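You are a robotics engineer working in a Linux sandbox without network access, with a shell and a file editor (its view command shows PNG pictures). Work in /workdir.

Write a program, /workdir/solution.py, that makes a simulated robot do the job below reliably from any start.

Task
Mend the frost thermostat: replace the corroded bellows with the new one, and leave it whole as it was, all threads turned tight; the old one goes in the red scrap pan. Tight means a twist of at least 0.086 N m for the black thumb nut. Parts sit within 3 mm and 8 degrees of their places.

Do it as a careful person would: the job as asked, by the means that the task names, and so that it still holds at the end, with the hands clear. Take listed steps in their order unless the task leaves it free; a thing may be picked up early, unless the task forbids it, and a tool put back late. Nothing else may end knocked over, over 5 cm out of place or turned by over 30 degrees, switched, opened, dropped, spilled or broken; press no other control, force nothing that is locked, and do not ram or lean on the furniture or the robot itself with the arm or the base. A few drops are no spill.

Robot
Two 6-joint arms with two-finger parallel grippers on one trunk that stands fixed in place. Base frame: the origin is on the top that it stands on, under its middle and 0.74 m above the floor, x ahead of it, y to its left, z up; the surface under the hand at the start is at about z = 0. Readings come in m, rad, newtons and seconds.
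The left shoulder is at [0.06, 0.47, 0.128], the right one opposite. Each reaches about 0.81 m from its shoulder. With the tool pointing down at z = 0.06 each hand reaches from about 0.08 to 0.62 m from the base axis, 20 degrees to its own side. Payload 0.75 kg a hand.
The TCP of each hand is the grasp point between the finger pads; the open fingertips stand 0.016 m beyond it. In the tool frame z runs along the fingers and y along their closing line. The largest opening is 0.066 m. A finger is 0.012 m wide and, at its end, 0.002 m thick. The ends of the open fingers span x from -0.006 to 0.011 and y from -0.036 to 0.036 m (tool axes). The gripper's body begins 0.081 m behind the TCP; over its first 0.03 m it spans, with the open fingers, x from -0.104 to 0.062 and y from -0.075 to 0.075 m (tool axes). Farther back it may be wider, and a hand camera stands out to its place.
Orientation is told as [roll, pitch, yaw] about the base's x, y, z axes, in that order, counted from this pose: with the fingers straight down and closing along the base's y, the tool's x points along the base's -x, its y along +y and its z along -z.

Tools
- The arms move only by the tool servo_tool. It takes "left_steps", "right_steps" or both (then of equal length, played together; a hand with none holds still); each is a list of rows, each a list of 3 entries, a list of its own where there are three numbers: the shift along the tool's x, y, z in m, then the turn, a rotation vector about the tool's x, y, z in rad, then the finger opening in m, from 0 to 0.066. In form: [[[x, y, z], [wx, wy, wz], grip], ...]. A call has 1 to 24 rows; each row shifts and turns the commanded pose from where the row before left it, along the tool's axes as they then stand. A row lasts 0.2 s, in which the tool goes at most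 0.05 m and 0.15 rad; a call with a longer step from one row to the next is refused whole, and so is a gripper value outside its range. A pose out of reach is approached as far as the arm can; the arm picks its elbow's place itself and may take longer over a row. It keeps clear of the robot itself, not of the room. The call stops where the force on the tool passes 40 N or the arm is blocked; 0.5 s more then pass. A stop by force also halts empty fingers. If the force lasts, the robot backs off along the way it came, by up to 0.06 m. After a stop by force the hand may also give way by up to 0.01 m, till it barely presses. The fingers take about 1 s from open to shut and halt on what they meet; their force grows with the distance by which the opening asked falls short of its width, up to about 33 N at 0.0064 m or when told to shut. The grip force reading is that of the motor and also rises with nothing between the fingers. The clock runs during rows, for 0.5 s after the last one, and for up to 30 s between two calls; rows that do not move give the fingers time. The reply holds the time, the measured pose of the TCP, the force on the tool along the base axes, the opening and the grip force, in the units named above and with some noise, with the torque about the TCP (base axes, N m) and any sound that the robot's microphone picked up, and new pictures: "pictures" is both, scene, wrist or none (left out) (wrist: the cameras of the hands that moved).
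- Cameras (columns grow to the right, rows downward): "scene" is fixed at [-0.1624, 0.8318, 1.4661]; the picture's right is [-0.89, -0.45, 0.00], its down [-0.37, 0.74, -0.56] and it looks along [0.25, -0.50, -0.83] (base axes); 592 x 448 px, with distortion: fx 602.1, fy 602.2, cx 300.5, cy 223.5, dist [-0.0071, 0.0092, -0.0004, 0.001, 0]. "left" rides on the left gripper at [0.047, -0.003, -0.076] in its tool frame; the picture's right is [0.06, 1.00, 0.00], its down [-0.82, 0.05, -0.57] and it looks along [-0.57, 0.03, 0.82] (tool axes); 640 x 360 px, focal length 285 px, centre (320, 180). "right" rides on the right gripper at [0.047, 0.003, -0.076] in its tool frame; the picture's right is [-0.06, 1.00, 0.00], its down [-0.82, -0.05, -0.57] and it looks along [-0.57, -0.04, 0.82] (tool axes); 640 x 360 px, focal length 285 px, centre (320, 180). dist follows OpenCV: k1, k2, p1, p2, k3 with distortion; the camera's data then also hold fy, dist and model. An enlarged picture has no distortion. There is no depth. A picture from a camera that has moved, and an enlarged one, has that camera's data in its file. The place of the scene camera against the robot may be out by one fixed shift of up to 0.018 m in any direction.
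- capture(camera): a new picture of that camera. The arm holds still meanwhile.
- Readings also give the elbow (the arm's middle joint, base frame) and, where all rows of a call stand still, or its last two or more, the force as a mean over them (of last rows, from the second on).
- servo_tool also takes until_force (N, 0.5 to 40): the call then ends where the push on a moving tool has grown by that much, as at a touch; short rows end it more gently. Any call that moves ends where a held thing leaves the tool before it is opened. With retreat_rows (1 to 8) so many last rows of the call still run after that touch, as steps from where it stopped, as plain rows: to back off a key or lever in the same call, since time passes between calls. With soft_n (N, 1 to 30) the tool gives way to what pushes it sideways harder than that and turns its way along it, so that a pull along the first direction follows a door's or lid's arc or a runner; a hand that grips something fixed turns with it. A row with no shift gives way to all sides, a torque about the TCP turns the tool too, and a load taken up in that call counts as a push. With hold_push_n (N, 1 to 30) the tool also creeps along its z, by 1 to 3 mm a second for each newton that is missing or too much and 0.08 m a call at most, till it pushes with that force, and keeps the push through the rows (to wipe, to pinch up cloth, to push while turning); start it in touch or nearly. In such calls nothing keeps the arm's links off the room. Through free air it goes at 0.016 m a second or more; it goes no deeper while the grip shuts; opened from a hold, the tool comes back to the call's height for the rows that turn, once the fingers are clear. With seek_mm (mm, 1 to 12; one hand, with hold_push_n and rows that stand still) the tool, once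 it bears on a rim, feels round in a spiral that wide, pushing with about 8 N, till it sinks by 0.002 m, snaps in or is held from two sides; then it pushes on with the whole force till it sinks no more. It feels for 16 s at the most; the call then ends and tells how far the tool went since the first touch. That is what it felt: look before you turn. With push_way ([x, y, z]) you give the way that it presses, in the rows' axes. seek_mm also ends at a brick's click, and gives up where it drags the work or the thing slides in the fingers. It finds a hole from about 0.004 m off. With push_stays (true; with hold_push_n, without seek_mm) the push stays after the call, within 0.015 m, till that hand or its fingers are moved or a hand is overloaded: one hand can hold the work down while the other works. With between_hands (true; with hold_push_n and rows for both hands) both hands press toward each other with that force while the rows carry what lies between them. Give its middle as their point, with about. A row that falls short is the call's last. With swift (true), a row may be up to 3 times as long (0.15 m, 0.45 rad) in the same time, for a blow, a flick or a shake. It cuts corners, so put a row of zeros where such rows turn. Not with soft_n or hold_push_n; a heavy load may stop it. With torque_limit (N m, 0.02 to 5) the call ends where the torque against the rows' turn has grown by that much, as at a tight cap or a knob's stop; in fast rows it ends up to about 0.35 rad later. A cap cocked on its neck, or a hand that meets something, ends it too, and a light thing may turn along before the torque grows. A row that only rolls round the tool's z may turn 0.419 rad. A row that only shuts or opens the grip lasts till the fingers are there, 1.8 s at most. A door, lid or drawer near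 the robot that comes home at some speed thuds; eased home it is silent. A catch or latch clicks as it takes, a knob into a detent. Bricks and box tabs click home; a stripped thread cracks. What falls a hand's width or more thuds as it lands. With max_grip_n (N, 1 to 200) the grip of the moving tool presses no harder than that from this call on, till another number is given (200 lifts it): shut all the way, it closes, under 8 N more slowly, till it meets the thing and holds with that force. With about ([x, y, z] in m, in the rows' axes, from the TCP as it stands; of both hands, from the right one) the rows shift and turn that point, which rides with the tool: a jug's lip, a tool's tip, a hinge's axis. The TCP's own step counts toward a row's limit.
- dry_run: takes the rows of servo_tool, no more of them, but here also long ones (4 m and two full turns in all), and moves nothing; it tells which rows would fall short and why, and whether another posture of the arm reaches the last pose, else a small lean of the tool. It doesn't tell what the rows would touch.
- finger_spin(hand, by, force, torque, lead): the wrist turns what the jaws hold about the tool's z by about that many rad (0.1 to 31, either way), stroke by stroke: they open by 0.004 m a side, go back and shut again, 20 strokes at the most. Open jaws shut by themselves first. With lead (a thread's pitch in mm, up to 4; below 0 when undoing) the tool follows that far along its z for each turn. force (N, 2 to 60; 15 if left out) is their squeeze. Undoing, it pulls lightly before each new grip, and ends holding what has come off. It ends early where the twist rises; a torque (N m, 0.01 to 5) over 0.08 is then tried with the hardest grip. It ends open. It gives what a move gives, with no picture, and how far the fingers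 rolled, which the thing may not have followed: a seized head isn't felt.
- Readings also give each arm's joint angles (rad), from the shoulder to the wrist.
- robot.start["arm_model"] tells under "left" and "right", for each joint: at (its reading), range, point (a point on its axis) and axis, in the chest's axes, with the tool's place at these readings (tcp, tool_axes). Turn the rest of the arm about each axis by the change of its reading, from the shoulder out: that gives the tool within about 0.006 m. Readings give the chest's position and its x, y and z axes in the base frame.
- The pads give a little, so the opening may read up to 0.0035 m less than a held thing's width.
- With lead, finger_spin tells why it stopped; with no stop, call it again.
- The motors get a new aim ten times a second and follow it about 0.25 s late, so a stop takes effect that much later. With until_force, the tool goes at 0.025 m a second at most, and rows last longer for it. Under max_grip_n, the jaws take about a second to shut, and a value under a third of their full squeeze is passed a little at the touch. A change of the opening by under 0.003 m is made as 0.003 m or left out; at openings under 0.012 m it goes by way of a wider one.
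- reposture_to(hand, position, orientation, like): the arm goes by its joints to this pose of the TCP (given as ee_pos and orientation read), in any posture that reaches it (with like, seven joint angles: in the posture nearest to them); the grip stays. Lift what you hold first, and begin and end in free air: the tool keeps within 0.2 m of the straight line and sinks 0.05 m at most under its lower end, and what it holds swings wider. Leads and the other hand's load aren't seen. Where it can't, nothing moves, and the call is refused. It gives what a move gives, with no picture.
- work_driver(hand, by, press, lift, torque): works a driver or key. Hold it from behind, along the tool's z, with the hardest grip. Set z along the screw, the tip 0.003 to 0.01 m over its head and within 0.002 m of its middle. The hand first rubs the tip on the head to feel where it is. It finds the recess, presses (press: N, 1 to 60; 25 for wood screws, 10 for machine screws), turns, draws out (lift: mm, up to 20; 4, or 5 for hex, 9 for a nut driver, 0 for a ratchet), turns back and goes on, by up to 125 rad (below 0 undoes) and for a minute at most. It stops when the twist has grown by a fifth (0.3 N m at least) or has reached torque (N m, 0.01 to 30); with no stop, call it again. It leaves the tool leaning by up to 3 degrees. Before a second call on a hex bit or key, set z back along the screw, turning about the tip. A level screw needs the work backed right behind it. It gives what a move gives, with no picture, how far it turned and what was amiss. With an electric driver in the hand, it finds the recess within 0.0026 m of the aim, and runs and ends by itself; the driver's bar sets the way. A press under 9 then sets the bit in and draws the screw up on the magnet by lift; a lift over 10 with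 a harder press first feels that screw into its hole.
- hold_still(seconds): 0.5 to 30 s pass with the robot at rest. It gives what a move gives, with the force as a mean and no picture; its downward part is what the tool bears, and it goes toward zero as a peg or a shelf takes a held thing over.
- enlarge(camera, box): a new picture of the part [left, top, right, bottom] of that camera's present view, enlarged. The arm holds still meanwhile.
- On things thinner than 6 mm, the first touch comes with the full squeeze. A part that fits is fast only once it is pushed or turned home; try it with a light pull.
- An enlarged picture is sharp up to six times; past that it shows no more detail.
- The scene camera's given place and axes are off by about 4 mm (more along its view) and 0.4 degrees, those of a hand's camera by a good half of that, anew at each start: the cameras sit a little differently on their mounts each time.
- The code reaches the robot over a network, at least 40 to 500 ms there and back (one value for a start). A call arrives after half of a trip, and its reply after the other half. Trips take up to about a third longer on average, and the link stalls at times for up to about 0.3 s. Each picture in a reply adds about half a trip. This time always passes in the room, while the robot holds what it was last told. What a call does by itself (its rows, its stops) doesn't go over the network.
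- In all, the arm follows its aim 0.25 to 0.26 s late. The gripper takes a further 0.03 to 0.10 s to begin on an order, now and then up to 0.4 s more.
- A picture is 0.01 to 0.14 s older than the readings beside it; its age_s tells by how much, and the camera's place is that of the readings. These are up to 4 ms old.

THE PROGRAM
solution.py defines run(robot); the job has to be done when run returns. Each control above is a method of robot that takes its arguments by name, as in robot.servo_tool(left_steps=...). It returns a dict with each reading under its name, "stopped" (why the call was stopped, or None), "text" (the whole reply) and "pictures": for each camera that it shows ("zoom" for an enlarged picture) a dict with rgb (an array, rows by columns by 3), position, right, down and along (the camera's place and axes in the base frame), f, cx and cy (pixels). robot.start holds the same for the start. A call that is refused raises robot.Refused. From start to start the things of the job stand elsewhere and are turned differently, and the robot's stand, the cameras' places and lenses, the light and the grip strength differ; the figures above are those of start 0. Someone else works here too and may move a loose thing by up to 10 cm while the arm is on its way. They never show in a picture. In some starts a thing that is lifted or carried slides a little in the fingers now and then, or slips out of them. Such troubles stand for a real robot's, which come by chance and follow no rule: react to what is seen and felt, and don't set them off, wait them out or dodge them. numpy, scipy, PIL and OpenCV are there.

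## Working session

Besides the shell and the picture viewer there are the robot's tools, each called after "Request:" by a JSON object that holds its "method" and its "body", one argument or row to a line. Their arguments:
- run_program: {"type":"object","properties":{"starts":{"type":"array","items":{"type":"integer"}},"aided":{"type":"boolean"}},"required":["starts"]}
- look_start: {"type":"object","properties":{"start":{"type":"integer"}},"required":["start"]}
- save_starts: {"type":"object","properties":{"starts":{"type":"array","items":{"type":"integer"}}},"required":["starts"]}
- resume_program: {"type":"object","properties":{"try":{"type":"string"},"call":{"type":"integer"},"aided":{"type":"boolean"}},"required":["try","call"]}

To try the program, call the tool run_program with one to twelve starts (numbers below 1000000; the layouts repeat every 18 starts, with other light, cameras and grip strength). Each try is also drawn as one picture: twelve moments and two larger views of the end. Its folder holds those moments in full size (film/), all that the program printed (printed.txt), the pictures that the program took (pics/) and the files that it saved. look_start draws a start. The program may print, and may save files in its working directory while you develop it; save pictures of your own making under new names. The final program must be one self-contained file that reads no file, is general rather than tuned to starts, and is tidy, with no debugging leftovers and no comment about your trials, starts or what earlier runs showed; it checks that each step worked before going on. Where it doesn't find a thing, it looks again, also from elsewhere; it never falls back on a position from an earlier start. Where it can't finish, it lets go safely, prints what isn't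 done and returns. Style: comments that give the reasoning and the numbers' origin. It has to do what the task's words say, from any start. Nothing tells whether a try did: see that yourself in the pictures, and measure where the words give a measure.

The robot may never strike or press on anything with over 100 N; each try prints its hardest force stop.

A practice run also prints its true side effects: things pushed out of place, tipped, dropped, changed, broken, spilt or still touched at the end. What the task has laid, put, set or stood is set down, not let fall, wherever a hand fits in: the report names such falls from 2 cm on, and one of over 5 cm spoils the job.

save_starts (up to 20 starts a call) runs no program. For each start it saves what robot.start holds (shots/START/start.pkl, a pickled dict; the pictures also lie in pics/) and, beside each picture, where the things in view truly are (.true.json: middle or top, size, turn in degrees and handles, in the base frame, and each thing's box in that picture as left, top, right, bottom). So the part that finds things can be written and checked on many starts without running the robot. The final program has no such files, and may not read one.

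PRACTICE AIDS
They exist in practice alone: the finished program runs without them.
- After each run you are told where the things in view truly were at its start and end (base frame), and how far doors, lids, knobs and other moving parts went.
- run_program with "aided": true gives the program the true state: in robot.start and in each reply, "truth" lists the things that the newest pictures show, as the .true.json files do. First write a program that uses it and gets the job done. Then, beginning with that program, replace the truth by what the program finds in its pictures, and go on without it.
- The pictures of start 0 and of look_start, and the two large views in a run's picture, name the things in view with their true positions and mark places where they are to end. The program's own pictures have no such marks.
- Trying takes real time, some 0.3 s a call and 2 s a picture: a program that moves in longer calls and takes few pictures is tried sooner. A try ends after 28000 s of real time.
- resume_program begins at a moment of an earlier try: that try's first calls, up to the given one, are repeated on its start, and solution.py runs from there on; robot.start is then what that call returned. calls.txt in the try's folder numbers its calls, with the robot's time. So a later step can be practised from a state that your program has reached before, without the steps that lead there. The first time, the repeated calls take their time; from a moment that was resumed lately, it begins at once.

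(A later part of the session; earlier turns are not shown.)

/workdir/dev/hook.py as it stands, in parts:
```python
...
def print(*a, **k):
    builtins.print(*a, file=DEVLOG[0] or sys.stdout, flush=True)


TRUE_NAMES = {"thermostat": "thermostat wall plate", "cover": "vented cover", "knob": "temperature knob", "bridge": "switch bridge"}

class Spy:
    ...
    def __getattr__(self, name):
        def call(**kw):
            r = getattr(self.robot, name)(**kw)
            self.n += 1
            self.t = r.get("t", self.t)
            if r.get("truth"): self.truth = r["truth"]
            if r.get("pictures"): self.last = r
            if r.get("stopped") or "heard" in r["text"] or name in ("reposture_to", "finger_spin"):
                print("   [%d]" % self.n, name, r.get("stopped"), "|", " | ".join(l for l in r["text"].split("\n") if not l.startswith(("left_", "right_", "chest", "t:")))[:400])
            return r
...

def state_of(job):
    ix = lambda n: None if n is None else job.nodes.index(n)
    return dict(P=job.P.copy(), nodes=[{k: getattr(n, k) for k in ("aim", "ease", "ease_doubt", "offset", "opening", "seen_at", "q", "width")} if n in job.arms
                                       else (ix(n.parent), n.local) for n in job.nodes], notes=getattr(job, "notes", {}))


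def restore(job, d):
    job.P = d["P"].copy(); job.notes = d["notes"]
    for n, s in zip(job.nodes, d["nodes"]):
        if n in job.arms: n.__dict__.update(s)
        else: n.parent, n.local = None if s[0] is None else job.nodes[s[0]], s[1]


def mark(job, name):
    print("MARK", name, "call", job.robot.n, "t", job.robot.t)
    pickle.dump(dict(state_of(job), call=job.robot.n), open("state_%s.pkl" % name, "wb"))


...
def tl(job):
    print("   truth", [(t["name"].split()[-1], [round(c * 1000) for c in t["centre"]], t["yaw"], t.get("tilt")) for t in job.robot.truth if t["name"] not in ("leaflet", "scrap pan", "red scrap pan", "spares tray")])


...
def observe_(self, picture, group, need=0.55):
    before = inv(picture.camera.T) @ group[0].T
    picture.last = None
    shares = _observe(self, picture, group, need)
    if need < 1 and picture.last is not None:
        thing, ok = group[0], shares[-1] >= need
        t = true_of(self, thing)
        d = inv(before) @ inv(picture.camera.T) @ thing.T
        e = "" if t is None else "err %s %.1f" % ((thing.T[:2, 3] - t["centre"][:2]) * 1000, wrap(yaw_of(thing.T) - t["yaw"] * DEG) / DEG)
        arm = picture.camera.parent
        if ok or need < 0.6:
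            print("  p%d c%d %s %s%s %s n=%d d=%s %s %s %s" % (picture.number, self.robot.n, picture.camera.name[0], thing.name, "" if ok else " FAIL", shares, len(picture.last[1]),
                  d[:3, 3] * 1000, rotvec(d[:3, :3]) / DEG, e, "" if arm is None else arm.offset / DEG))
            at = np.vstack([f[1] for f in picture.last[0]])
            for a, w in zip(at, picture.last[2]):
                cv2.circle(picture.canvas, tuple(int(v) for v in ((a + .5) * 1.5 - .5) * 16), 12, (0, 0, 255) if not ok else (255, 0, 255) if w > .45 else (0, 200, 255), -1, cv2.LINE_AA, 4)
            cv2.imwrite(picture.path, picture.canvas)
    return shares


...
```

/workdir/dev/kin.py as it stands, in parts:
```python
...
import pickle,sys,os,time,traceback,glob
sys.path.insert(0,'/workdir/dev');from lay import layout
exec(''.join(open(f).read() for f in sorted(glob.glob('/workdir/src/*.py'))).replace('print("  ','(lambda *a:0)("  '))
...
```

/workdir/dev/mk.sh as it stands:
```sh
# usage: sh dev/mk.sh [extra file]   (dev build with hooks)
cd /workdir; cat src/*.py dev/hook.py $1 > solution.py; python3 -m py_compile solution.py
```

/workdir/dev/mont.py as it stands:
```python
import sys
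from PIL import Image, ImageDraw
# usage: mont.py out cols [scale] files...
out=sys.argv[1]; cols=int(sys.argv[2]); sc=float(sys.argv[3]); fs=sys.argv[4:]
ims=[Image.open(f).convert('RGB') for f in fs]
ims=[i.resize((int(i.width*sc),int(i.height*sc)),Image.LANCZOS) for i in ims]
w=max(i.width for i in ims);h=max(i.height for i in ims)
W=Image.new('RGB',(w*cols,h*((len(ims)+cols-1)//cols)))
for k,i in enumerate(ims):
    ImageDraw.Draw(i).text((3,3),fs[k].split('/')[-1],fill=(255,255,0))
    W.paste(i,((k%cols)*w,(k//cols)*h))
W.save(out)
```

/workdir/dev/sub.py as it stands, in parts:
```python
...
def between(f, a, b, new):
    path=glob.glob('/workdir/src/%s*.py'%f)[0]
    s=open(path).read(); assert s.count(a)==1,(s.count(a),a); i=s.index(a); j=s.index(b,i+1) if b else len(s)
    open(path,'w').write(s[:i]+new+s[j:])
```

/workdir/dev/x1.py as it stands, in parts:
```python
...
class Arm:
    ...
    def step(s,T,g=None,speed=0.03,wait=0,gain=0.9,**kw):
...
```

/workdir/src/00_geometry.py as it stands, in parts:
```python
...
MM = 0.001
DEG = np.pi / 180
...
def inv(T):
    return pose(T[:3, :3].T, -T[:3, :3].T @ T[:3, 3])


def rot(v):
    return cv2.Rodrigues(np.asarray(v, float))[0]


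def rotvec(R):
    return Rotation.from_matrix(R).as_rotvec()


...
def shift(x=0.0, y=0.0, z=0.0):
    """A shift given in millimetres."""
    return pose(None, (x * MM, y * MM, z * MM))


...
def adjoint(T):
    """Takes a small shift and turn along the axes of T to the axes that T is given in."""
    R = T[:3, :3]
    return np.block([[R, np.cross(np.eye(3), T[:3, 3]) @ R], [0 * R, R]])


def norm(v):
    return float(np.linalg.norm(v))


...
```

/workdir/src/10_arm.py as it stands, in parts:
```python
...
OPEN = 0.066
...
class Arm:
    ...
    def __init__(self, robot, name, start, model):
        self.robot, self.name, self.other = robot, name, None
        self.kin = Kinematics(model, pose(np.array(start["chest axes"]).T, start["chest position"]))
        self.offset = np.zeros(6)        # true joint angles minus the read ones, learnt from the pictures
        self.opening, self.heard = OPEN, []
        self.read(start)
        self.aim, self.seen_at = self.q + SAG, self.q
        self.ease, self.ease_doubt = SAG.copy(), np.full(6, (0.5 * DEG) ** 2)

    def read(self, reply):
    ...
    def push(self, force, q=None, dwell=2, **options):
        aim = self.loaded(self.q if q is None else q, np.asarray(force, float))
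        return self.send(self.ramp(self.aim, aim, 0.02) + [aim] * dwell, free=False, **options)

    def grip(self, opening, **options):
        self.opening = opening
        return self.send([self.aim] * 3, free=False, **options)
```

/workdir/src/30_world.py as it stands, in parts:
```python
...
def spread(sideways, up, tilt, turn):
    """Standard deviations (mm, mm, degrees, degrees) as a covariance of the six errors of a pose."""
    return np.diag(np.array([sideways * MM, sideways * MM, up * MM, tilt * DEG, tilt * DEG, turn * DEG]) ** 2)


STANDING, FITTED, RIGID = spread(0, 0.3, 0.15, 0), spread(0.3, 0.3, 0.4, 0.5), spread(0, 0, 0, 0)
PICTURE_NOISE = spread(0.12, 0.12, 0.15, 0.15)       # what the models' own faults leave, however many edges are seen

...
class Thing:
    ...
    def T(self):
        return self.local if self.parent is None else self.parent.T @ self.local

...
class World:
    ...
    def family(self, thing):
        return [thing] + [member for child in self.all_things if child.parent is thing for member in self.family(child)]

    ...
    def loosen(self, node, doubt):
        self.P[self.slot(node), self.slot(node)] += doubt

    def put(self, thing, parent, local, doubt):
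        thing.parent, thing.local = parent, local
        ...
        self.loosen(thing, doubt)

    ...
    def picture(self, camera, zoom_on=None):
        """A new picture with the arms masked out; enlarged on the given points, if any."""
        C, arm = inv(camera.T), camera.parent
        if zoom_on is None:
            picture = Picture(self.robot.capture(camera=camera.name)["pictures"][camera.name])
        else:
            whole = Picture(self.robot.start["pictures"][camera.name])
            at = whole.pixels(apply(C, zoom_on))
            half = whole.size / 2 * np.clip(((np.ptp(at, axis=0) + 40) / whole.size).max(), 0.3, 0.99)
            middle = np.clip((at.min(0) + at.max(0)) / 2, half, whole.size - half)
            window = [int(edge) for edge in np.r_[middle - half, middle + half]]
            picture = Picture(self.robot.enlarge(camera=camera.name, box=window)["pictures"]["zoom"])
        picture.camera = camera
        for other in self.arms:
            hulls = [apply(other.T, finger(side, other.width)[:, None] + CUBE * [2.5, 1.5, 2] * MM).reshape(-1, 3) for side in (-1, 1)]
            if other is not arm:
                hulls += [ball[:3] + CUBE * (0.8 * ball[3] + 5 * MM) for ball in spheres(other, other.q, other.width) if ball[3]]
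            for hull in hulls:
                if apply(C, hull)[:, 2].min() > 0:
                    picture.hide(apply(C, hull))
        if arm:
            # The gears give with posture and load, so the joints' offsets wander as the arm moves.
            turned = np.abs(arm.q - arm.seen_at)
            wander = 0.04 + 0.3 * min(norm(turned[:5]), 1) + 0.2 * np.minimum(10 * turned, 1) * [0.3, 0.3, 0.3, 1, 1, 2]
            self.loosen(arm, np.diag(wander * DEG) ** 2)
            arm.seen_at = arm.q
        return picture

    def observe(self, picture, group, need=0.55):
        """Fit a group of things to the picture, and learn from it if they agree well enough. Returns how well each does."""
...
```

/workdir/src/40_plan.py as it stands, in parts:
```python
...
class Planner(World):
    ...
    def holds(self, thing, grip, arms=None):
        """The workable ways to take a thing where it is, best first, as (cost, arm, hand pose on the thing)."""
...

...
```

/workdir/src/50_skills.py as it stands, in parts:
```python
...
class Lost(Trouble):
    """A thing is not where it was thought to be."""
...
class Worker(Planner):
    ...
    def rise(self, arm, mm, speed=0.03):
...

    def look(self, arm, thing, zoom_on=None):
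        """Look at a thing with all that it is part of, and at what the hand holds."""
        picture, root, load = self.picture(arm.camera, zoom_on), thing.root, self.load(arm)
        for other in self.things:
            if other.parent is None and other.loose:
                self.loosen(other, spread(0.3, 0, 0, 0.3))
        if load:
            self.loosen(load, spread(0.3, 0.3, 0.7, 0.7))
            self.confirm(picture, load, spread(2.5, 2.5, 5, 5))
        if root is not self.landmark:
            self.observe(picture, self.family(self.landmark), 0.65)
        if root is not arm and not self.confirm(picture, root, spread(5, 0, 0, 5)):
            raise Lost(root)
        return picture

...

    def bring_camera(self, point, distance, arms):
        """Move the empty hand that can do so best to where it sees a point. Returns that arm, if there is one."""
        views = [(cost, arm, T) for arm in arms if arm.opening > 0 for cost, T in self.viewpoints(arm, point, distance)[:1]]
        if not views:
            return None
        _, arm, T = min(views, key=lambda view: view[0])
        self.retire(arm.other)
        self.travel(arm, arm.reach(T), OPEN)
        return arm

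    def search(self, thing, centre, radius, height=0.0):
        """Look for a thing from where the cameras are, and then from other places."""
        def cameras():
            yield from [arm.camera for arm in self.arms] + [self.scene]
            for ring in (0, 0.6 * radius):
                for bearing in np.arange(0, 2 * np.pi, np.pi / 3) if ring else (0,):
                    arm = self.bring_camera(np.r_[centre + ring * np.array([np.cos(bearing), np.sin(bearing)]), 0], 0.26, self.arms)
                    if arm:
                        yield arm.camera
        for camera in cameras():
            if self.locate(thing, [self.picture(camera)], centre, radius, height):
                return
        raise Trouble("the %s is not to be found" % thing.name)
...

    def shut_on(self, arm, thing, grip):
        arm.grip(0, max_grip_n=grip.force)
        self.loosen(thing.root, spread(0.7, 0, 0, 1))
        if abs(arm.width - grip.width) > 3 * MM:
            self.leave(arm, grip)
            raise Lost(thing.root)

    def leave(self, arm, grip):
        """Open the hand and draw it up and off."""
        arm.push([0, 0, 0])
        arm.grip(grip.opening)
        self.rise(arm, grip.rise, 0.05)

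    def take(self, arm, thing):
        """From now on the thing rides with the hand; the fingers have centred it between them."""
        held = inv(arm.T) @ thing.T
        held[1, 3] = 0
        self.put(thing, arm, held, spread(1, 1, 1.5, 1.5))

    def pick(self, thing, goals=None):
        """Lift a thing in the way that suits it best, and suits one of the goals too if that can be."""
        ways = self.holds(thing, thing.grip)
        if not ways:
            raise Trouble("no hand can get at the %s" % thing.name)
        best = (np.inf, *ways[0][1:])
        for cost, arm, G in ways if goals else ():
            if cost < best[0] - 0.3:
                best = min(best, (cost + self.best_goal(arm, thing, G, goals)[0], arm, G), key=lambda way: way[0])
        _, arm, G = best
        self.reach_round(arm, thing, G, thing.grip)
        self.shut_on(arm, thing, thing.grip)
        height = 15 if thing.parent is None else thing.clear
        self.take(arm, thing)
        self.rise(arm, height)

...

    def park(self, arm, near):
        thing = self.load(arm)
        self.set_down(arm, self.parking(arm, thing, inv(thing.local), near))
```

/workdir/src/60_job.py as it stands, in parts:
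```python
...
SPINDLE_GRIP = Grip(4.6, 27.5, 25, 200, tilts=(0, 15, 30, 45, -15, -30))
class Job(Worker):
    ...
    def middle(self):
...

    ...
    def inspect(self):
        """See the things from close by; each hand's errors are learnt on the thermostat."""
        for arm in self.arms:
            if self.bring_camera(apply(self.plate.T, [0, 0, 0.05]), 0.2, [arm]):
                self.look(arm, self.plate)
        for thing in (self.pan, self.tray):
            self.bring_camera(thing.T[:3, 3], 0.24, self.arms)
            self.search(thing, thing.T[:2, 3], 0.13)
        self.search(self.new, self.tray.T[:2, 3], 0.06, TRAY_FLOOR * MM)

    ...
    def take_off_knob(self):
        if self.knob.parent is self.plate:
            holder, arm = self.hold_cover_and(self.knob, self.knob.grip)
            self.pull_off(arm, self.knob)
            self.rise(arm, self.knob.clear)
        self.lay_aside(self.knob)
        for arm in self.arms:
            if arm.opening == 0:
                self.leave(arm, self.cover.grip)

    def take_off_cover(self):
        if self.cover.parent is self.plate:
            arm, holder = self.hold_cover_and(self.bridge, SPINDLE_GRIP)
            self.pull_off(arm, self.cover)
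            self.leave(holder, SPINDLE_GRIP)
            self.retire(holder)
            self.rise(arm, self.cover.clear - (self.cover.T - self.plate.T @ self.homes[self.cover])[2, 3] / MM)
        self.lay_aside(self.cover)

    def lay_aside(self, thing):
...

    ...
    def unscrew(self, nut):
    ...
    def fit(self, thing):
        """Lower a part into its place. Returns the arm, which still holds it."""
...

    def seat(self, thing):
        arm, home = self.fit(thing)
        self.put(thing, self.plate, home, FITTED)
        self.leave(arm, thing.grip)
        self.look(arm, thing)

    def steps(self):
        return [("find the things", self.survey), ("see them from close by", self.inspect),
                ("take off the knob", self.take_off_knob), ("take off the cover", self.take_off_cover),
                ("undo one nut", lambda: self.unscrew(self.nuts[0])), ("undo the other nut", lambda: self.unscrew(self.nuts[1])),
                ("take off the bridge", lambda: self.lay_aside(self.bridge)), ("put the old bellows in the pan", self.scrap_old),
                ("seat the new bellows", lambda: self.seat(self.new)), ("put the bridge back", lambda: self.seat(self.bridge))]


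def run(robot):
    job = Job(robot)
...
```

```bash
cd /workdir/runs/034_start13; cut -c1-170 dev.txt | grep -v "^  File\|^    [a-z~^]" | head -230
```

```text
MARK 0 call 0 t 0
STEP 0 find the things real 0
  p3 c5 r thermostat [0.77 0.3  0.3  0.89 0.83 0.3  0.3  0.94] n=161 d=[-12.25   2.35 -10.76] [-1.74 -1.2   0.16] err [17.93 -7.72] -1.8 [-0.02 -0.35 -0.1   0.45 -1.52 -0
  p1 c5 s thermostat [0.7  0.3  0.3  0.88 0.71 0.3  0.3  0.9 ] n=154 d=[-16.37 -23.89   9.5 ] [-0.21 -0.08  0.22] err [ 6.85 -3.52] -1.5 
  p2 c5 l thermostat [0.53 0.3  0.3  0.83 0.76 0.3  0.3  0.92] n=74 d=[-1.62 -8.9   6.22] [-0.93 -0.49  0.98] err [ 2.3  -0.18] -1.1 [ 0.09  0.37  0.06 -0.9  -0.58 -0.93]
  p3 c5 r thermostat [0.67 0.3  0.3  0.89 0.83 0.3  0.3  0.91] n=160 d=[-0.04 -0.35  0.19] [-0.32  0.13  0.15] err [ 5.01 -0.8 ] -1.0 [ 0.26 -0.37  0.2   1.46 -1.36 -0.92
  p2 c5 l spares tray [0.85 0.85] n=159 d=[ 19.28  -5.87 -10.95] [-0.43 -0.19 -4.24] err [-3.18  3.28] -1.6 [-0.05 -0.56 -1.71 -1.42  1.81 -0.38]
  p2 c5 l spares tray [0.85 0.85] n=159 d=[ 0.95 -0.74 -2.08] [ 0.04 -0.05 -0.25] err [-0.24  1.72] -1.3 [ 0.03 -0.13 -1.95 -1.52  1.56 -0.32]
  p1 c5 s scrap pan [0.56 0.56] n=125 d=[ -8.6  -17.23  -9.01] [-0.26 -0.43 -2.13] err [ 9.79 -4.91] -94.0 
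  p1 c5 s leaflet FAIL [0.3  0.53 0.53] n=191 d=[-0.  0.  0.] [0. 0. 0.]  
  p2 c5 l leaflet FAIL [0.3  0.48 0.48] n=131 d=[ 0.  0. -0.] [ 0. -0. -0.]  [ 0.04  0.04 -1.9  -1.55  1.03 -0.46]
  p3 c5 r leaflet [0.3  0.79 0.79] n=145 d=[20.98 30.6  -1.51] [-1.23  0.89  0.29]  [ 0.31 -0.76 -0.01 -0.19 -1.12 -1.36]
MARK 1 call 5 t 10.0
STEP 1 see them from close by real 15
  p4 c8 l thermostat [0.3  0.3  0.3  0.9  0.93 0.3  0.3  0.97] n=270 d=[-9.96 -3.91 10.93] [0.45 0.11 0.73] err [ 10.44 -10.82] -0.5 [-0.35  1.91 -2.51 -0.87 -0.45 -0.83]
  p5 c12 r thermostat [0.3  0.3  0.3  0.9  0.88 0.3  0.3  0.95] n=233 d=[-10.15  -0.01   1.23] [ 1.75 -0.67  1.07] err [ 7.21 -9.13] -0.3 [-1.36 -1.2   1.    1.69 -0.95 -
  p6 c14 l scrap pan [0.7 0.7] n=87 d=[-19.87  -3.05   0.7 ] [-0.23 -0.04 -4.57] err [ 20.76 -30.59] 174.4 [-0.16  1.62 -2.03 -0.76 -0.21 -0.24]
  p7 c17 l spares tray [0.91 0.91] n=248 d=[16.23 -2.14 -0.15] [-0.05 -0.83 -2.6 ] err [  2.87 -15.96] 0.5 [-0.17  1.72 -2.21 -0.79  0.67  0.01]
  p8 c18 l new bellows [0.88 0.88] n=66 d=[-1.91  3.03  9.58] [-0.07 -0.1  -0.02] err [ 3.51 -7.24] 76.0 [-0.18  1.76 -2.21 -0.73  0.71 -0.  ]
MARK 2 call 18 t 51.1
STEP 2 take off the knob real 41
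  p9 c22 r thermostat [0.3  0.3  0.3  0.9  0.95 0.3  0.3  0.97] n=276 d=[-1.91 -0.98 -0.88] [ 0.2   0.07 -0.06] err [ 5.95 -8.09] -0.3 [-1.47 -1.27  0.92  1.75 -0.72 -2.6
  p10 c24 r thermostat [0.3  0.3  0.3  0.9  0.95 0.3  0.3  0.96] n=286 d=[ 0.    0.09 -0.13] [0.07 0.01 0.02] err [ 5.88 -8.02] -0.4 [-1.47 -1.27  0.9   1.76 -0.68 -2.58]
  p11 c31 l thermostat [0.3  0.3  0.3  0.91 0.8  0.3  0.3  0.85] n=286 d=[-5.02  0.68 -2.73] [-0.28  1.24  0.76] err [ 5.51 -8.35] -0.1 [-0.05  1.62 -2.24 -0.64 -0.28 -0.
  p12 c33 l thermostat [0.3  0.3  0.3  0.91 0.78 0.3  0.3  0.85] n=260 d=[ 0.58 -0.1   0.23] [-0.07 -0.08 -0.03] err [ 5.52 -8.44] -0.1 [-0.02  1.61 -2.2  -0.72 -0.22 -0.
  p13 c35 l thermostat [0.3  0.3  0.3  0.88 0.81 0.3  0.3  0.85] n=234 d=[-0.4  -0.05 -0.24] [-0.04  0.11  0.06] err [ 5.6  -9.48] -0.1 [-0.02  1.59 -2.19 -0.73 -0.31 -0.
   [43] servo_tool None | left joints allow a turn about the tool's z of: [2.793, -3.142] | heard: pop
   pull 6 [ -5.8  15.6 -10.8] [ 1.2  1.2 16.7] 2.651911464913767 0.031 0.055
   pull 10 [ -5.6  14.  -11.6] [-0.6  0.7 20.3] 5.172780764421223 0.031 0.055
  p14 c50 l knob [0.64 0.64] n=203 d=[ 0.31 -0.19 -0.68] [ 0.46  0.26 -0.01] err [  4.77 -10.58] 10.9 [-0.01  1.61 -2.15 -0.74 -0.37 -0.58]
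  p15 c58 l knob [0.65 0.65] n=221 d=[-1.56  0.92  1.2 ] [0.   0.14 0.06] err [  3.77 -11.  ] 10.8 [ 0.06  1.78 -2.26 -0.76 -0.56 -0.56]
MARK 3 call 61 t 140.4
STEP 3 take off the cover real 154
  p16 c65 r thermostat [0.3  0.3  0.46 0.9  0.3  0.3  0.91] n=116 d=[1.15 0.53 0.28] [ 0.05  0.02 -0.33] err [ 4.93 -7.94] -0.4 [-1.59 -1.34  1.05  1.82 -0.74 -2.71]
  p17 c72 l thermostat [0.3  0.3  0.44 0.89 0.3  0.3  0.89] n=66 d=[ 1.95 -0.28 -0.14] [ 0.13 -0.19 -0.52] err [ 6.1  -8.87] 0.3 [ 0.    1.73 -2.22 -0.75 -0.39 -0.4 ]
  p18 c74 l thermostat [0.3  0.3  0.62 0.88 0.3  0.3  0.89] n=71 d=[ 0.51 -0.07  0.17] [-0.02 -0.06 -0.04] err [ 5.14 -9.05] 0.3 [ 0.01  1.72 -2.19 -0.81 -0.37 -0.3 ]
  p19 c76 l thermostat [0.3  0.3  0.62 0.88 0.3  0.3  0.89] n=69 d=[ 0.08 -0.02 -0.13] [0.   0.02 0.01] err [ 5.17 -9.14] 0.3 [ 0.01  1.7  -2.18 -0.81 -0.38 -0.3 ]
   [84] servo_tool None | right joints allow a turn about the tool's z of: [1.396, -4.712] | heard: pop
   pull 6 [ -0.4  -2.4 -10.1] [-1.8  2.  13.5] 3.342439343890502 0.055 0.0044
  p20 c96 r cover [0.79 0.79] n=82 d=[ 0.48  0.13 -1.95] [-0.16 -0.83  0.12] err [ 14.3  -10.14] 0.1 [-1.66 -1.3   1.2   1.73 -0.85 -2.77]
  p20 c96 r thermostat [0.92 0.3  0.3  0.79 0.3  0.94] n=158 d=[0.35 6.47 0.92] [ 0.51  0.07 -0.2 ] err [  9.76 -11.79] 0.1 [-1.21 -1.35  1.32  2.22 -0.65 -2.57]
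  p21 c103 r thermostat [0.64 0.27 0.53 0.3  0.3  0.71] n=72 d=[ 0.27 -0.81  0.2 ] [-0.04 -0.21 -0.37] err [  9.62 -11.66] -0.2 [-1.28 -1.43  1.42  2.21 -0.88 -2.57]
  p21 c103 r cover [0.77 0.77] n=119 d=[0.62 0.5  0.59] [-0.07 -0.06  0.79] err [  9.47 -10.49] -0.0 [-1.28 -1.33  1.33  2.14 -0.83 -2.52]
MARK 4 call 103 t 240.5
STEP 4 undo one nut real 269
  p22 c105 r thermostat [0.83 0.27 0.94 0.81 0.3  0.94] n=276 d=[-3.15 -3.83 -0.56] [-0.06 -0.31  0.28] err [  9.7  -10.75] -0.5 [-1.87 -1.47  1.43  2.19 -1.03 -2.65]
  p23 c107 r thermostat [0.85 0.24 0.9  0.83 0.3  0.92] n=275 d=[ 0.01 -0.09  0.06] [-0.03 -0.04 -0.1 ] err [  9.73 -10.67] -0.6 [-1.87 -1.47  1.45  2.18 -1.09 -2.7 ]
  p24 c110 r thermostat [0.92 0.44 0.91 0.85 0.63 0.95] n=389 d=[-0.01 -0.2   0.45] [ 0.29  0.07 -0.02] err [  9.66 -10.84] -0.5 [-1.95 -1.32  1.34  2.29 -0.97 -2.82]
   stroke 0.03 [-0.5 -1.9 18.9] [ 0.28 -0.16 -0.02] [-0.23  0.93 18.88] 0.0138
  p25 c120 r thermostat [0.92 0.33 0.88 0.88 0.3  0.94] n=385 d=[-0.24  1.49  0.29] [0.12 0.34 0.54] err [  9.38 -11.16] -1.0 [-1.89 -1.24  1.31  2.23 -0.73 -2.73]
   stroke 0.83 [ 3.3  6.9 13.2] [-0.12  0.   -0.06] [ 0.17 -0.34 19.07] 0.0138
  p26 c128 r thermostat [0.9  0.35 0.86 0.88 0.3  0.93] n=390 d=[ 0.41 -0.88 -0.01] [ 0.02  0.1  -0.3 ] err [  8.57 -10.87] -0.3 [-1.89 -1.2   1.27  2.22 -0.65 -2.7 ]
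   stroke 1.63 [-1.9 -4.6  7.2] [ 0.38  0.03 -0.07] [-0.08 -0.09 18.15] 0.0138
  p27 c138 r thermostat [0.93 0.35 0.87 0.88 0.3  0.95] n=390 d=[ 0.37 -0.7  -0.04] [ 0.03  0.09 -0.05] err [  8.92 -11.53] -0.4 [-1.88 -1.17  1.22  2.21 -0.57 -2.69]
   stroke 2.44 [ 1.7  1.7 10.8] [-0.15  0.07 -0.04] [-0.04 -0.3  18.56] 0.0139
  p28 c145 r thermostat [0.94 0.35 0.86 0.87 0.3  0.95] n=388 d=[ 0.49 -0.58 -0.13] [0.02 0.03 0.31] err [  8.47 -11.11] -1.1 [-1.89 -1.16  1.19  2.22 -0.52 -2.69]
   stroke 3.26 [ 2.1  4.  12.4] [-0.22 -0.01 -0.03] [ 0.2   0.39 18.04] 0.0146
  p29 c153 r thermostat [0.91 0.35 0.88 0.87 0.3  0.94] n=378 d=[ 0.71 -0.12 -0.26] [ 0.01 -0.02 -0.18] err [  8.52 -10.61] -0.3 [-1.9  -1.16  1.14  2.25 -0.49 -2.69]
   stroke 4.10 [ 2.1  4.2 12.3] [-0.21  0.15 -0.07] [ 0.14  0.5  18.99] 0.0148
  p30 c158 r thermostat [0.78 0.3  0.3  0.59 0.3  0.81] n=209 d=[ 0.37 -0.7  -0.31] [-0.14  0.04 -0.6 ] err [  8.28 -11.05] -0.8 [-1.86 -1.19  1.11  2.13 -0.47 -2.75]
  p31 c162 r thermostat [0.84 0.3  0.3  0.3  0.84] n=196 d=[ 0.46 -0.52  3.56] [-1.08  1.18 -0.03] err [  7.97 -10.49] -0.8 [-1.85 -1.19  1.12  2.1  -0.51 -2.73]
   lift True -0.12824081917221786 4.031028763772093
  p32 c166 r thermostat [0.92 0.33 0.9  0.86 0.3  0.95] n=383 d=[-0.38  1.98  0.43] [0.18 0.04 0.38] err [  7.9  -11.14] -0.5 [-1.83 -1.19  1.21  2.2  -0.47 -2.65]
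   stroke 4.69 [ 0.3 -0.4 10.2] [ 0.06  0.13 -0.06] [ 0.08  2.01 18.96] 0.0139
  p33 c174 r thermostat [0.8  0.3  0.3  0.55 0.3  0.82] n=204 d=[ 0.63  0.09 -0.35] [-0.17  0.07 -0.98] err [  7.27 -11.62] -1.4 [-1.77 -1.22  1.18  2.09 -0.45 -2.69]
  p34 c178 r thermostat [0.8 0.3 0.3 0.3 0.8] n=189 d=[-0.35  0.19 -0.21] [-0.49  0.55 -0.23] err [  7.34 -11.36] -0.6 [-1.77 -1.21  1.18  2.08 -0.42 -2.69]
   lift True 4.9857951876005755 5.006952420663457
  p35 c182 r thumb nut FAIL [0.53 0.53] n=24 d=[-0.  0. -0.] [0. 0. 0.] err [  9.07 -11.19] -103.9 [-1.77 -1.21  1.18  2.08 -0.42 -2.69]
  p35 c182 r thumb nut FAIL [0.54 0.54] n=23 d=[-0.  0. -0.] [0. 0. 0.] err [  9.07 -11.19] -103.9 [-1.77 -1.21  1.18  2.08 -0.42 -2.69]
  p36 c189 r thumb nut [0.78 0.78] n=36 d=[-0.64  1.09  0.32] [0.05 0.04 0.02] err [  8.68 -10.85] -104.8 [-1.79 -1.14  1.1   2.07 -0.46 -2.69]
MARK 5 call 189 t 421.4
STEP 5 undo the other nut real 462
  p37 c191 r thermostat [0.85 0.19 0.85 0.77 0.9 ] n=269 d=[ 0.88 -1.44 -1.31] [-0.13 -0.74  0.87] err [  7.19 -10.4 ] -0.2 [-1.96 -1.32  1.18  2.42 -0.89 -2.54]
  p38 c194 r thermostat [0.75 0.19 0.89 0.81 0.88] n=235 d=[-0.46  0.32  0.1 ] [ 0.22 -0.15 -0.39] err [  6.94 -10.04] -0.5 [-2.05 -1.31  1.21  2.63 -0.89 -2.81]
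   stroke 0.09 [ 0.2 -1.3 17.3] [ 0.33 -0.18 -0.07] [ 0.25 -0.15 17.54] 0.0138
  p39 c205 r thermostat [0.41 0.2  0.86 0.87 0.88] n=320 d=[-0.26  0.26  0.19] [ 0.11  0.05 -0.78] err [  6.85 -10.04] -1.3 [-2.06 -1.29  1.21  2.66 -0.8  -2.79]
   stroke 0.98 [ 0.3  3.1 12.1] [-0.04  0.04 -0.05] [ 0.18 -0.06 18.7 ] 0.0138
  p40 c215 r thermostat [0.56 0.12 0.83 0.86 0.88] n=311 d=[ 0.59 -0.13 -0.03] [ 0.01 -0.01 -0.43] err [ 6.83 -9.58] -0.7 [-2.06 -1.29  1.21  2.67 -0.8  -2.79]
   stroke 1.88 [ 3.6  7.  15.5] [-0.27  0.15 -0.08] [ 0.34  0.39 18.25] 0.0138
  p41 c225 r thermostat [0.41 0.12 0.81 0.85 0.87] n=305 d=[ 0.24 -0.1  -0.03] [-0.    0.02 -0.05] err [ 6.78 -9.88] -0.8 [-2.06 -1.29  1.2   2.66 -0.78 -2.78]
   stroke 2.75 [ 1.4  2.8 11.6] [-0.01 -0.05 -0.02] [ 0.31  1.21 18.03] 0.0138
  p42 c235 r thermostat [0.56 0.12 0.83 0.87 0.86] n=313 d=[ 0.63 -0.37 -0.05] [-0.    0.    0.44] err [ 6.53 -9.54] -0.3 [-2.06 -1.29  1.19  2.66 -0.77 -2.77]
   stroke 3.59 [ 0.3 -1.2 11.8] [ 0.22 -0.08 -0.02] [ 0.5  -0.06 18.35] 0.0138
  p43 c245 r thermostat [0.56 0.15 0.82 0.87 0.88] n=305 d=[ 0.66 -0.27 -0.04] [ 0.   -0.01 -0.22] err [  6.37 -10.18] -0.6 [-2.05 -1.29  1.18  2.66 -0.77 -2.77]
   stroke 4.43 [ 4.   9.3 16.5] [-0.3   0.13 -0.05] [ 0.6   1.27 17.86] 0.0138
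  p44 c252 r thermostat [0.73 0.4  0.85 0.45 0.79] n=352 d=[ 0.52  0.24 -0.11] [-0.15 -0.09 -0.13] err [ 6.93 -9.28] -1.5 [-2.03 -1.3   1.17  2.6  -0.87 -2.91]
  p45 c256 r thermostat [0.86 0.57 0.84 0.87] n=327 d=[1.66 0.09 3.8 ] [-0.83 -0.48 -0.73] err [ 6.3  -9.55] -1.2 [-2.02 -1.3   1.18  2.63 -0.94 -2.94]
   lift True -0.6187154536473061 3.520288679874639
  p46 c260 r thermostat [0.49 0.14 0.83 0.87 0.89] n=304 d=[-1.44  1.05  0.28] [0.13 0.01 0.41] err [ 6.68 -9.59] -0.8 [-2.06 -1.33  1.28  2.69 -0.92 -2.97]
   stroke 5.14 [ 3.   3.6 13.4] [-0.22  0.15 -0.03] [ 0.4  -0.83 18.47] 0.0138
  p47 c268 r thermostat [0.86 0.2  0.85 0.46 0.81] n=351 d=[ 0.25 -1.09 -0.09] [-0.22 -0.13 -0.63] err [ 7.18 -9.63] -1.5 [-2.04 -1.36  1.3   2.62 -1.06 -2.88]
  p48 c270 r thermostat [0.82 0.34 0.86 0.85] n=336 d=[ 1.39 -0.67  0.43] [-0.61 -0.25 -0.31] err [ 6.98 -9.72] -0.9 [-2.04 -1.37  1.3   2.63 -1.14 -2.85]
   lift True 5.406126478614867 6.116645498436212
  p49 c274 r thumb nut [0.57 0.57] n=25 d=[-0.21  0.26 -1.51] [-0.37 -0.25 -0.  ] err [ 5.04 -9.7 ] -52.9 [-2.04 -1.32  1.34  2.63 -1.23 -2.87]
  p50 c281 r thumb nut [0.79 0.79] n=37 d=[0.57 0.61 0.48] [-0.01 -0.03 -0.01] err [ 4.41 -9.4 ] -52.5 [-2.1  -1.27  1.35  2.61 -1.26 -2.92]
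MARK 6 call 281 t 608.4
STEP 6 take off the bridge real 636
  p51 c283 r thermostat [0.49 0.67 0.87 0.68] n=467 d=[ 0.18  1.2  -0.16] [0.15 0.01 0.99] err [ 7.31 -9.81] -0.2 [-2.06 -1.3   1.36  2.7  -1.15 -2.6 ]
  p52 c292 r bridge [0.8 0.8] n=185 d=[-0.12  0.91  0.43] [-0.57  0.26 -0.05] err [ 6.2  -9.51] -1.3 [-2.06 -1.31  1.35  2.7  -1.13 -2.59]
  p52 c292 r thermostat [0.76 0.71 0.79] n=156 d=[ 2.07  0.25 -1.61] [-0.35 -0.08 -0.56] err [ 7.58 -9.8 ] -0.0 [-1.92 -1.42  1.26  2.46 -1.2  -3.01]
  p53 c300 r thermostat [0.77 0.55 0.74] n=250 d=[-0.24 -0.45 -0.82] [-0.25 -0.01 -0.31] err [ 7.72 -9.55] -0.3 [-1.88 -1.53  1.29  2.25 -1.28 -2.87]
  p53 c300 r bridge [0.93 0.93] n=228 d=[-0.11  0.02  0.39] [-0.06  0.04 -0.08] err [ 6.59 -8.47] -0.5 [-1.87 -1.53  1.34  2.21 -1.37 -2.87]
MARK 7 call 300 t 644.6
STEP 7 put the old bellows in the pan real 663
  p54 c302 r thermostat [0.81 0.75 0.82] n=206 d=[0.08 0.98 2.8 ] [ 0.02 -0.07  0.3 ] err [ 7.95 -9.28] -0.3 [-1.81 -1.35  1.66  2.29 -1.87 -2.55]
  p55 c310 r corroded bellows [0.85 0.85] n=81 d=[-0.76  0.52 -1.4 ] [ 0.03  0.51 -0.  ] err [ 0.83 -6.15] -0.4 [-1.81 -1.32  1.69  2.29 -1.92 -2.56]
  p55 c310 r scrap pan FAIL [0.1 0.1] n=189 d=[-0.  0. -0.] [ 0. -0. -0.] err [ 16.51 -30.43] 174.0 [-1.81 -1.32  1.69  2.29 -1.92 -2.56]
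  p55 c310 r scrap pan FAIL [0.08 0.08] n=197 d=[-0.  0. -0.] [ 0. -0. -0.] err [ 16.51 -30.43] 174.0 [-1.81 -1.32  1.69  2.29 -1.92 -2.56]
Traceback (most recent call last):
<run_path>.Lost: the scrap pan is not where it was

END calls 310 pictures 55 real 680
```

```bash
cd /workdir/runs/034_start13; python3 ../../dev/mont.py /tmp/m.png 2 0.8 v_013_left.jpg v_019_left.jpg v_026_right.jpg v_034_right.jpg v_035_right.jpg v_052_right.jpg; awk '{print}' calls.txt | sed -n '108,135p' | cut -c1-100
```

```text
108 253.9 s servo_tool
109 255.6 s servo_tool
110 255.8 s capture
111 258.6 s servo_tool
112 260.3 s servo_tool
113 262.0 s servo_tool
114 263.5 s servo_tool
115 266.0 s servo_tool
116 270.9 s servo_tool
117 273.4 s servo_tool
118 274.8 s servo_tool
119 278.7 s servo_tool
120 278.9 s capture
121 280.8 s servo_tool
122 282.2 s servo_tool
123 284.1 s servo_tool
124 289.0 s servo_tool
125 291.1 s servo_tool
126 293.0 s servo_tool
127 296.9 s servo_tool
128 297.1 s capture
129 298.9 s servo_tool
130 300.6 s servo_tool
131 302.3 s servo_tool
132 303.8 s servo_tool
133 306.1 s servo_tool
134 310.9 s servo_tool
135 313.0 s servo_tool
```

View /tmp/m.png

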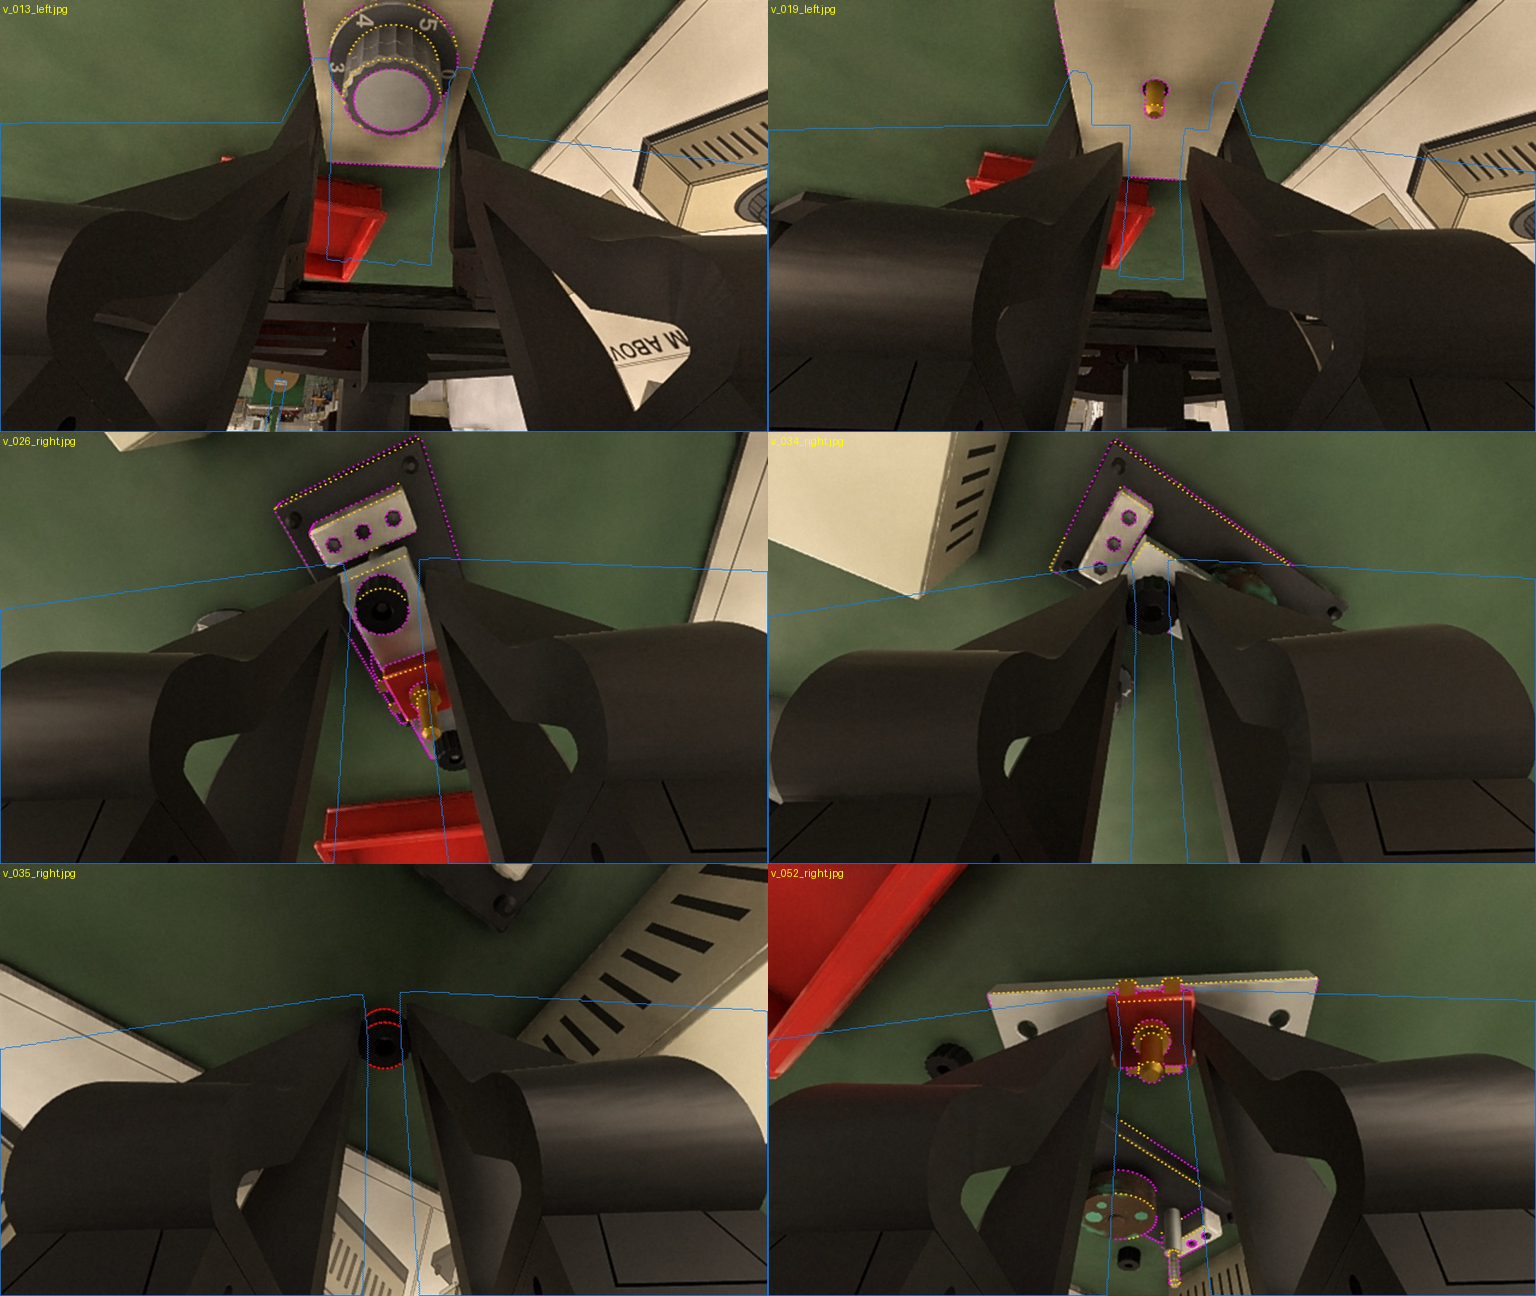

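```bash
cd /workdir; python3 - <<'E'
import sys;sys.path.insert(0,'/workdir/dev');from sub import *
sub('30','wander = 0.04 + 0.3 * min(norm(turned[:5]), 1)','wander = 0.04 + 0.6 * min(norm(turned[:5]), 1)')
sub('30','''PICTURE_NOISE =''','''# Between flat pads a thing can slide two ways and pivot one way; tool axes, about the pads' middle.
PLAY, PADS = np.diag(np.array([0.5 * MM, 0.12 * MM, 0.5 * MM, 0.25 * DEG, 0.7 * DEG, 0.3 * DEG]) ** 2), shift(2, 0, 11)
PICTURE_NOISE =''')
between('50','    def look(','    def bring_camera','''    def play_of(self, thing):
        A = adjoint(inv(thing.local) @ PADS)
        return A @ PLAY @ A.T

    def look(self, arm, thing, zoom_on=None):
        """Look at a thing with all that it is part of, and at what the hand holds."""
        picture, root, load = self.picture(arm.camera, zoom_on), thing.root, self.load(arm)
        for other in self.things:
            if other.parent is None and other.loose:
                self.loosen(other, spread(0.3, 0, 0, 0.3))
        if load:
            # The fingers hide its sides, but they also hold these where they belong: less agreement will do.
            self.loosen(load, 0.2 * self.play_of(load))
            self.confirm(picture, load, 40 * self.play_of(load), 0.42)
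        if root is not self.landmark:
            self.observe(picture, self.family(self.landmark), 0.65)
        if root is not arm and not self.confirm(picture, root, spread(6, 0, 0, 5)):
            raise Lost(root)
        return picture

    def confirm(self, picture, thing, slack, need=0.55):
        """Is the thing where it was thought to be, or within slack of that?"""
        if self.observe(picture, self.family(thing), need)[-1] > need:
            return True
        self.loosen(thing, slack)
        return self.observe(picture, self.family(thing), need)[-1] > need

''')
sub('50','''            yield from [arm.camera for arm in self.arms] + [self.scene]
''','''            yield min((arm.camera for arm in self.arms), key=lambda camera: norm(camera.T[:2, 3] - centre))
''')
sub('50','''                    if arm:
                        yield arm.camera
''','''                    if arm:
                        yield arm.camera
                yield self.scene
''')
between('50','    def shut_on(','    def pick(','''    def shut_on(self, arm, thing, grip):
        arm.hold = grip
        arm.grip(0, max_grip_n=grip.force)
        self.loosen(thing.root, spread(0.7, 0, 0, 1))
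        if abs(arm.width - grip.width) > 3 * MM:
            raise Lost(thing.root)

    def leave(self, arm):
        """Open the hand and draw it up and off."""
        arm.opening = arm.hold.opening
        arm.push([0, 0, 0])
        self.rise(arm, arm.hold.rise, 0.06)

    def take(self, arm, thing):
        """From now on the thing rides with the hand; the fingers have centred it and set it square between them."""
        held = inv(arm.T) @ thing.T
        closing = held[1, :3]
        square = closing * [1, 1, 0] / norm(closing[:2]) if thing.is_round else np.round(closing)
        held[:3, :3], held[1, 3] = held[:3, :3] @ rot(np.cross(square, closing)), 0
        self.put(thing, arm, held, RIGID)
        self.loosen(thing, 2 * self.play_of(thing))

''')
sub('50','self.leave(arm, thing.grip)','self.leave(arm)')
sub('60','self.leave(arm, self.cover.grip)','self.leave(arm)')
sub('60','self.leave(holder, SPINDLE_GRIP)','self.leave(holder)')
sub('50','''    def park(self, arm, near):''','''    def attempt(self, step):
        """Do a step. Where it goes wrong, let go of what is fixed, find what is lost and take it up from there."""
        for tries_left in range(5, -1, -1):
            try:
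                return step()
            except Trouble as trouble:
                print("   TROUBLE", trouble)  # DEV
                for arm in sorted(self.arms, key=lambda arm: -arm.T[2, 3]):
                    if arm.opening == 0 and not self.load(arm):
                        self.leave(arm)
                if not tries_left:
                    raise
                if isinstance(trouble, Lost):
                    self.search(trouble.thing, trouble.thing.T[:2, 3], 0.14, max(trouble.thing.T[2, 3], 0))

    def park(self, arm, near):''')
sub('10','self.opening, self.heard = OPEN, []','self.opening, self.hold, self.heard = OPEN, None, []')
sub('60','''        for thing in (self.pan, self.tray):
            self.bring_camera(thing.T[:3, 3], 0.24, self.arms)
            self.search(thing, thing.T[:2, 3], 0.13)
''','''        for thing in (self.pan, self.tray):
            self.bring_camera(thing.T[:3, 3], 0.24, self.arms)
            self.search(thing, thing.T[:2, 3], 0.14)
''')
between('60','    def seat(','def run','''    def seat(self, thing):
        arm, home = self.fit(thing)
        self.put(thing, self.plate, home, FITTED)
        self.leave(arm)
        self.look(arm, thing)

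    def steps(self):
        return [("find the things", self.survey), ("see them from close by", self.inspect),
                ("take off the knob", self.take_off_knob), ("take off the cover", self.take_off_cover),
                ("undo one nut", lambda: self.unscrew(self.nuts[0])), ("undo the other nut", lambda: self.unscrew(self.nuts[1])),
                ("take off the bridge", lambda: self.lay_aside(self.bridge)), ("put the old bellows in the pan", self.scrap_old),
                ("seat the new bellows", lambda: self.seat(self.new)), ("put the bridge back", lambda: self.seat(self.bridge))]


''')
s=open('/workdir/dev/hook.py').read()
s=s.replace("                step()\n","                job.attempt(step)\n")
s=s.replace('''if r.get("stopped") or "heard" in r["text"] or name in ("reposture_to", "finger_spin"):''','''if r.get("stopped") or "heard" in r["text"] or name in ("reposture_to", "finger_spin") or "seek_mm" in kw:''')
s=s.replace('''("left_", "right_", "chest", "t:")''','''("left", "right", "chest", "t:")''')
# terser picture lines
s=s.replace('''print("  p%d c%d %s %s%s %s n=%d d=%s %s %s %s" % (picture.number, self.robot.n, picture.camera.name[0], thing.name, "" if ok else " FAIL", shares, len(picture.last[1]),
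                  d[:3, 3] * 1000, rotvec(d[:3, :3]) / DEG, e, "" if arm is None else arm.offset / DEG))''','''print("  p%d c%d %s %s%s %.2f n=%d d=%s %.1f %s" % (picture.number, self.robot.n, picture.camera.name[0], thing.name.split()[-1][:6], "" if ok else " FAIL", shares[-1], len(picture.last[1]),
                  F(d[:3, 3] * 1000), norm(rotvec(d[:3, :3])) / DEG, e))''')
s=s.replace('''"err %s %.1f" % ((thing.T[:2, 3] - t["centre"][:2]) * 1000,''','''"e %s %.0f" % (F((thing.T[:2, 3] - t["centre"][:2]) * 1000, 0),''')
s=s.replace('''TRUE_NAMES =''','''def F(v, n=1):
    return ",".join("%.*f" % (n, x) for x in np.ravel(v))


TRUE_NAMES =''')
s=s.replace('''    builtins.print(*a, file''','''    a = [F(x, 2 if np.abs(x).max() < 1 else 1) if isinstance(x, (np.ndarray, float, np.floating)) else x for x in a]
    builtins.print(*a, file''')
s=s.replace('''"seen_at", "q", "width")}''','''"seen_at", "q", "width", "hold_of")}''').replace('''def state_of(job):
''','''def state_of(job):
    for arm in job.arms: arm.hold_of = next((i for i, t in enumerate(job.all_things) if t.grip is arm.hold), -1) if arm.hold else None
''').replace('''        if n in job.arms: n.__dict__.update(s)
''','''        if n in job.arms:
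            n.__dict__.update(s); i = s.get("hold_of")
            n.hold = None if i is None else SPINDLE_GRIP if i < 0 else job.all_things[i].grip
''')
open('/workdir/dev/hook.py','w').write(s)
E
cat > dev/r1.py <<'E'
RESUME, FIRST, LAST = ("034_start13", "7"), 7, 9
def extra(job):
    arm, home = job.fit(job.bridge)
    mark(job, "b")
    job.look(arm, job.plate); tl(job)
E
sh dev/mk.sh dev/r1.py; sed -n '298,302p' runs/034_start13/calls.txt
```

```text
298 642.4 s servo_tool
299 644.6 s servo_tool
300 644.8 s capture
301 649.4 s servo_tool
302 649.5 s capture
```

Request:
{"method": "resume_program", "body": {
  "try": "034_start13",
  "call": 300,
  "aided": true
}}

```text
start 13: the program ran to its end; ended at 814 s after 86 calls; force stops 0; side effects: fr bellows is still touched; picture: runs/035_start13/film.png
truly, at the start (base frame, m): thermostat wall plate middle [0.26, -0.099, 0.025], turned -76.0 degrees; new bellows middle [0.159, 0.18, 0.015], turned -76.0 degrees; vented cover middle [0.26, -0.099, 0.034], turned -76.0 degrees; temperature knob middle [0.262, -0.107, 0.067], turned -76.0 degrees; red scrap pan top [0.24, -0.32, 0.004], turned -90.0 degrees; scrap pan middle [0.24, -0.32, 0.015], turned -90.0 degrees; leaflet middle [0.477, -0.041, 0.133], turned -85.0 degrees
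truly, at the end (base frame, m): thermostat wall plate middle [0.259, -0.105, 0.025], turned -80.0 degrees; new bellows middle [0.268, -0.107, 0.065], turned -162.0 degrees; switch bridge middle [0.187, -0.187, 0.018], turned -35.0 degrees; black thumb nut middle [0.314, -0.043, 0.005], turned -154.0 degrees; black thumb nut middle [0.272, -0.211, 0.005], turned 151.0 degrees; vented cover middle [0.252, 0.023, 0.024], turned -165.0 degrees; temperature knob middle [0.176, -0.105, 0.01], turned -87.0 degrees; corroded bellows middle [0.241, -0.321, 0.015], turned -90.0 degrees; red scrap pan top [0.24, -0.32, 0.004], turned -90.0 degrees; leaflet middle [0.477, -0.041, 0.133], turned -85.0 degrees; scrap pan middle [0.24, -0.32, 0.015], turned -90.0 degrees; spares tray middle [0.159, 0.18, 0.012], turned -76.0 degrees
EXC <run_path>.Lost: the thermostat is not where it was
```

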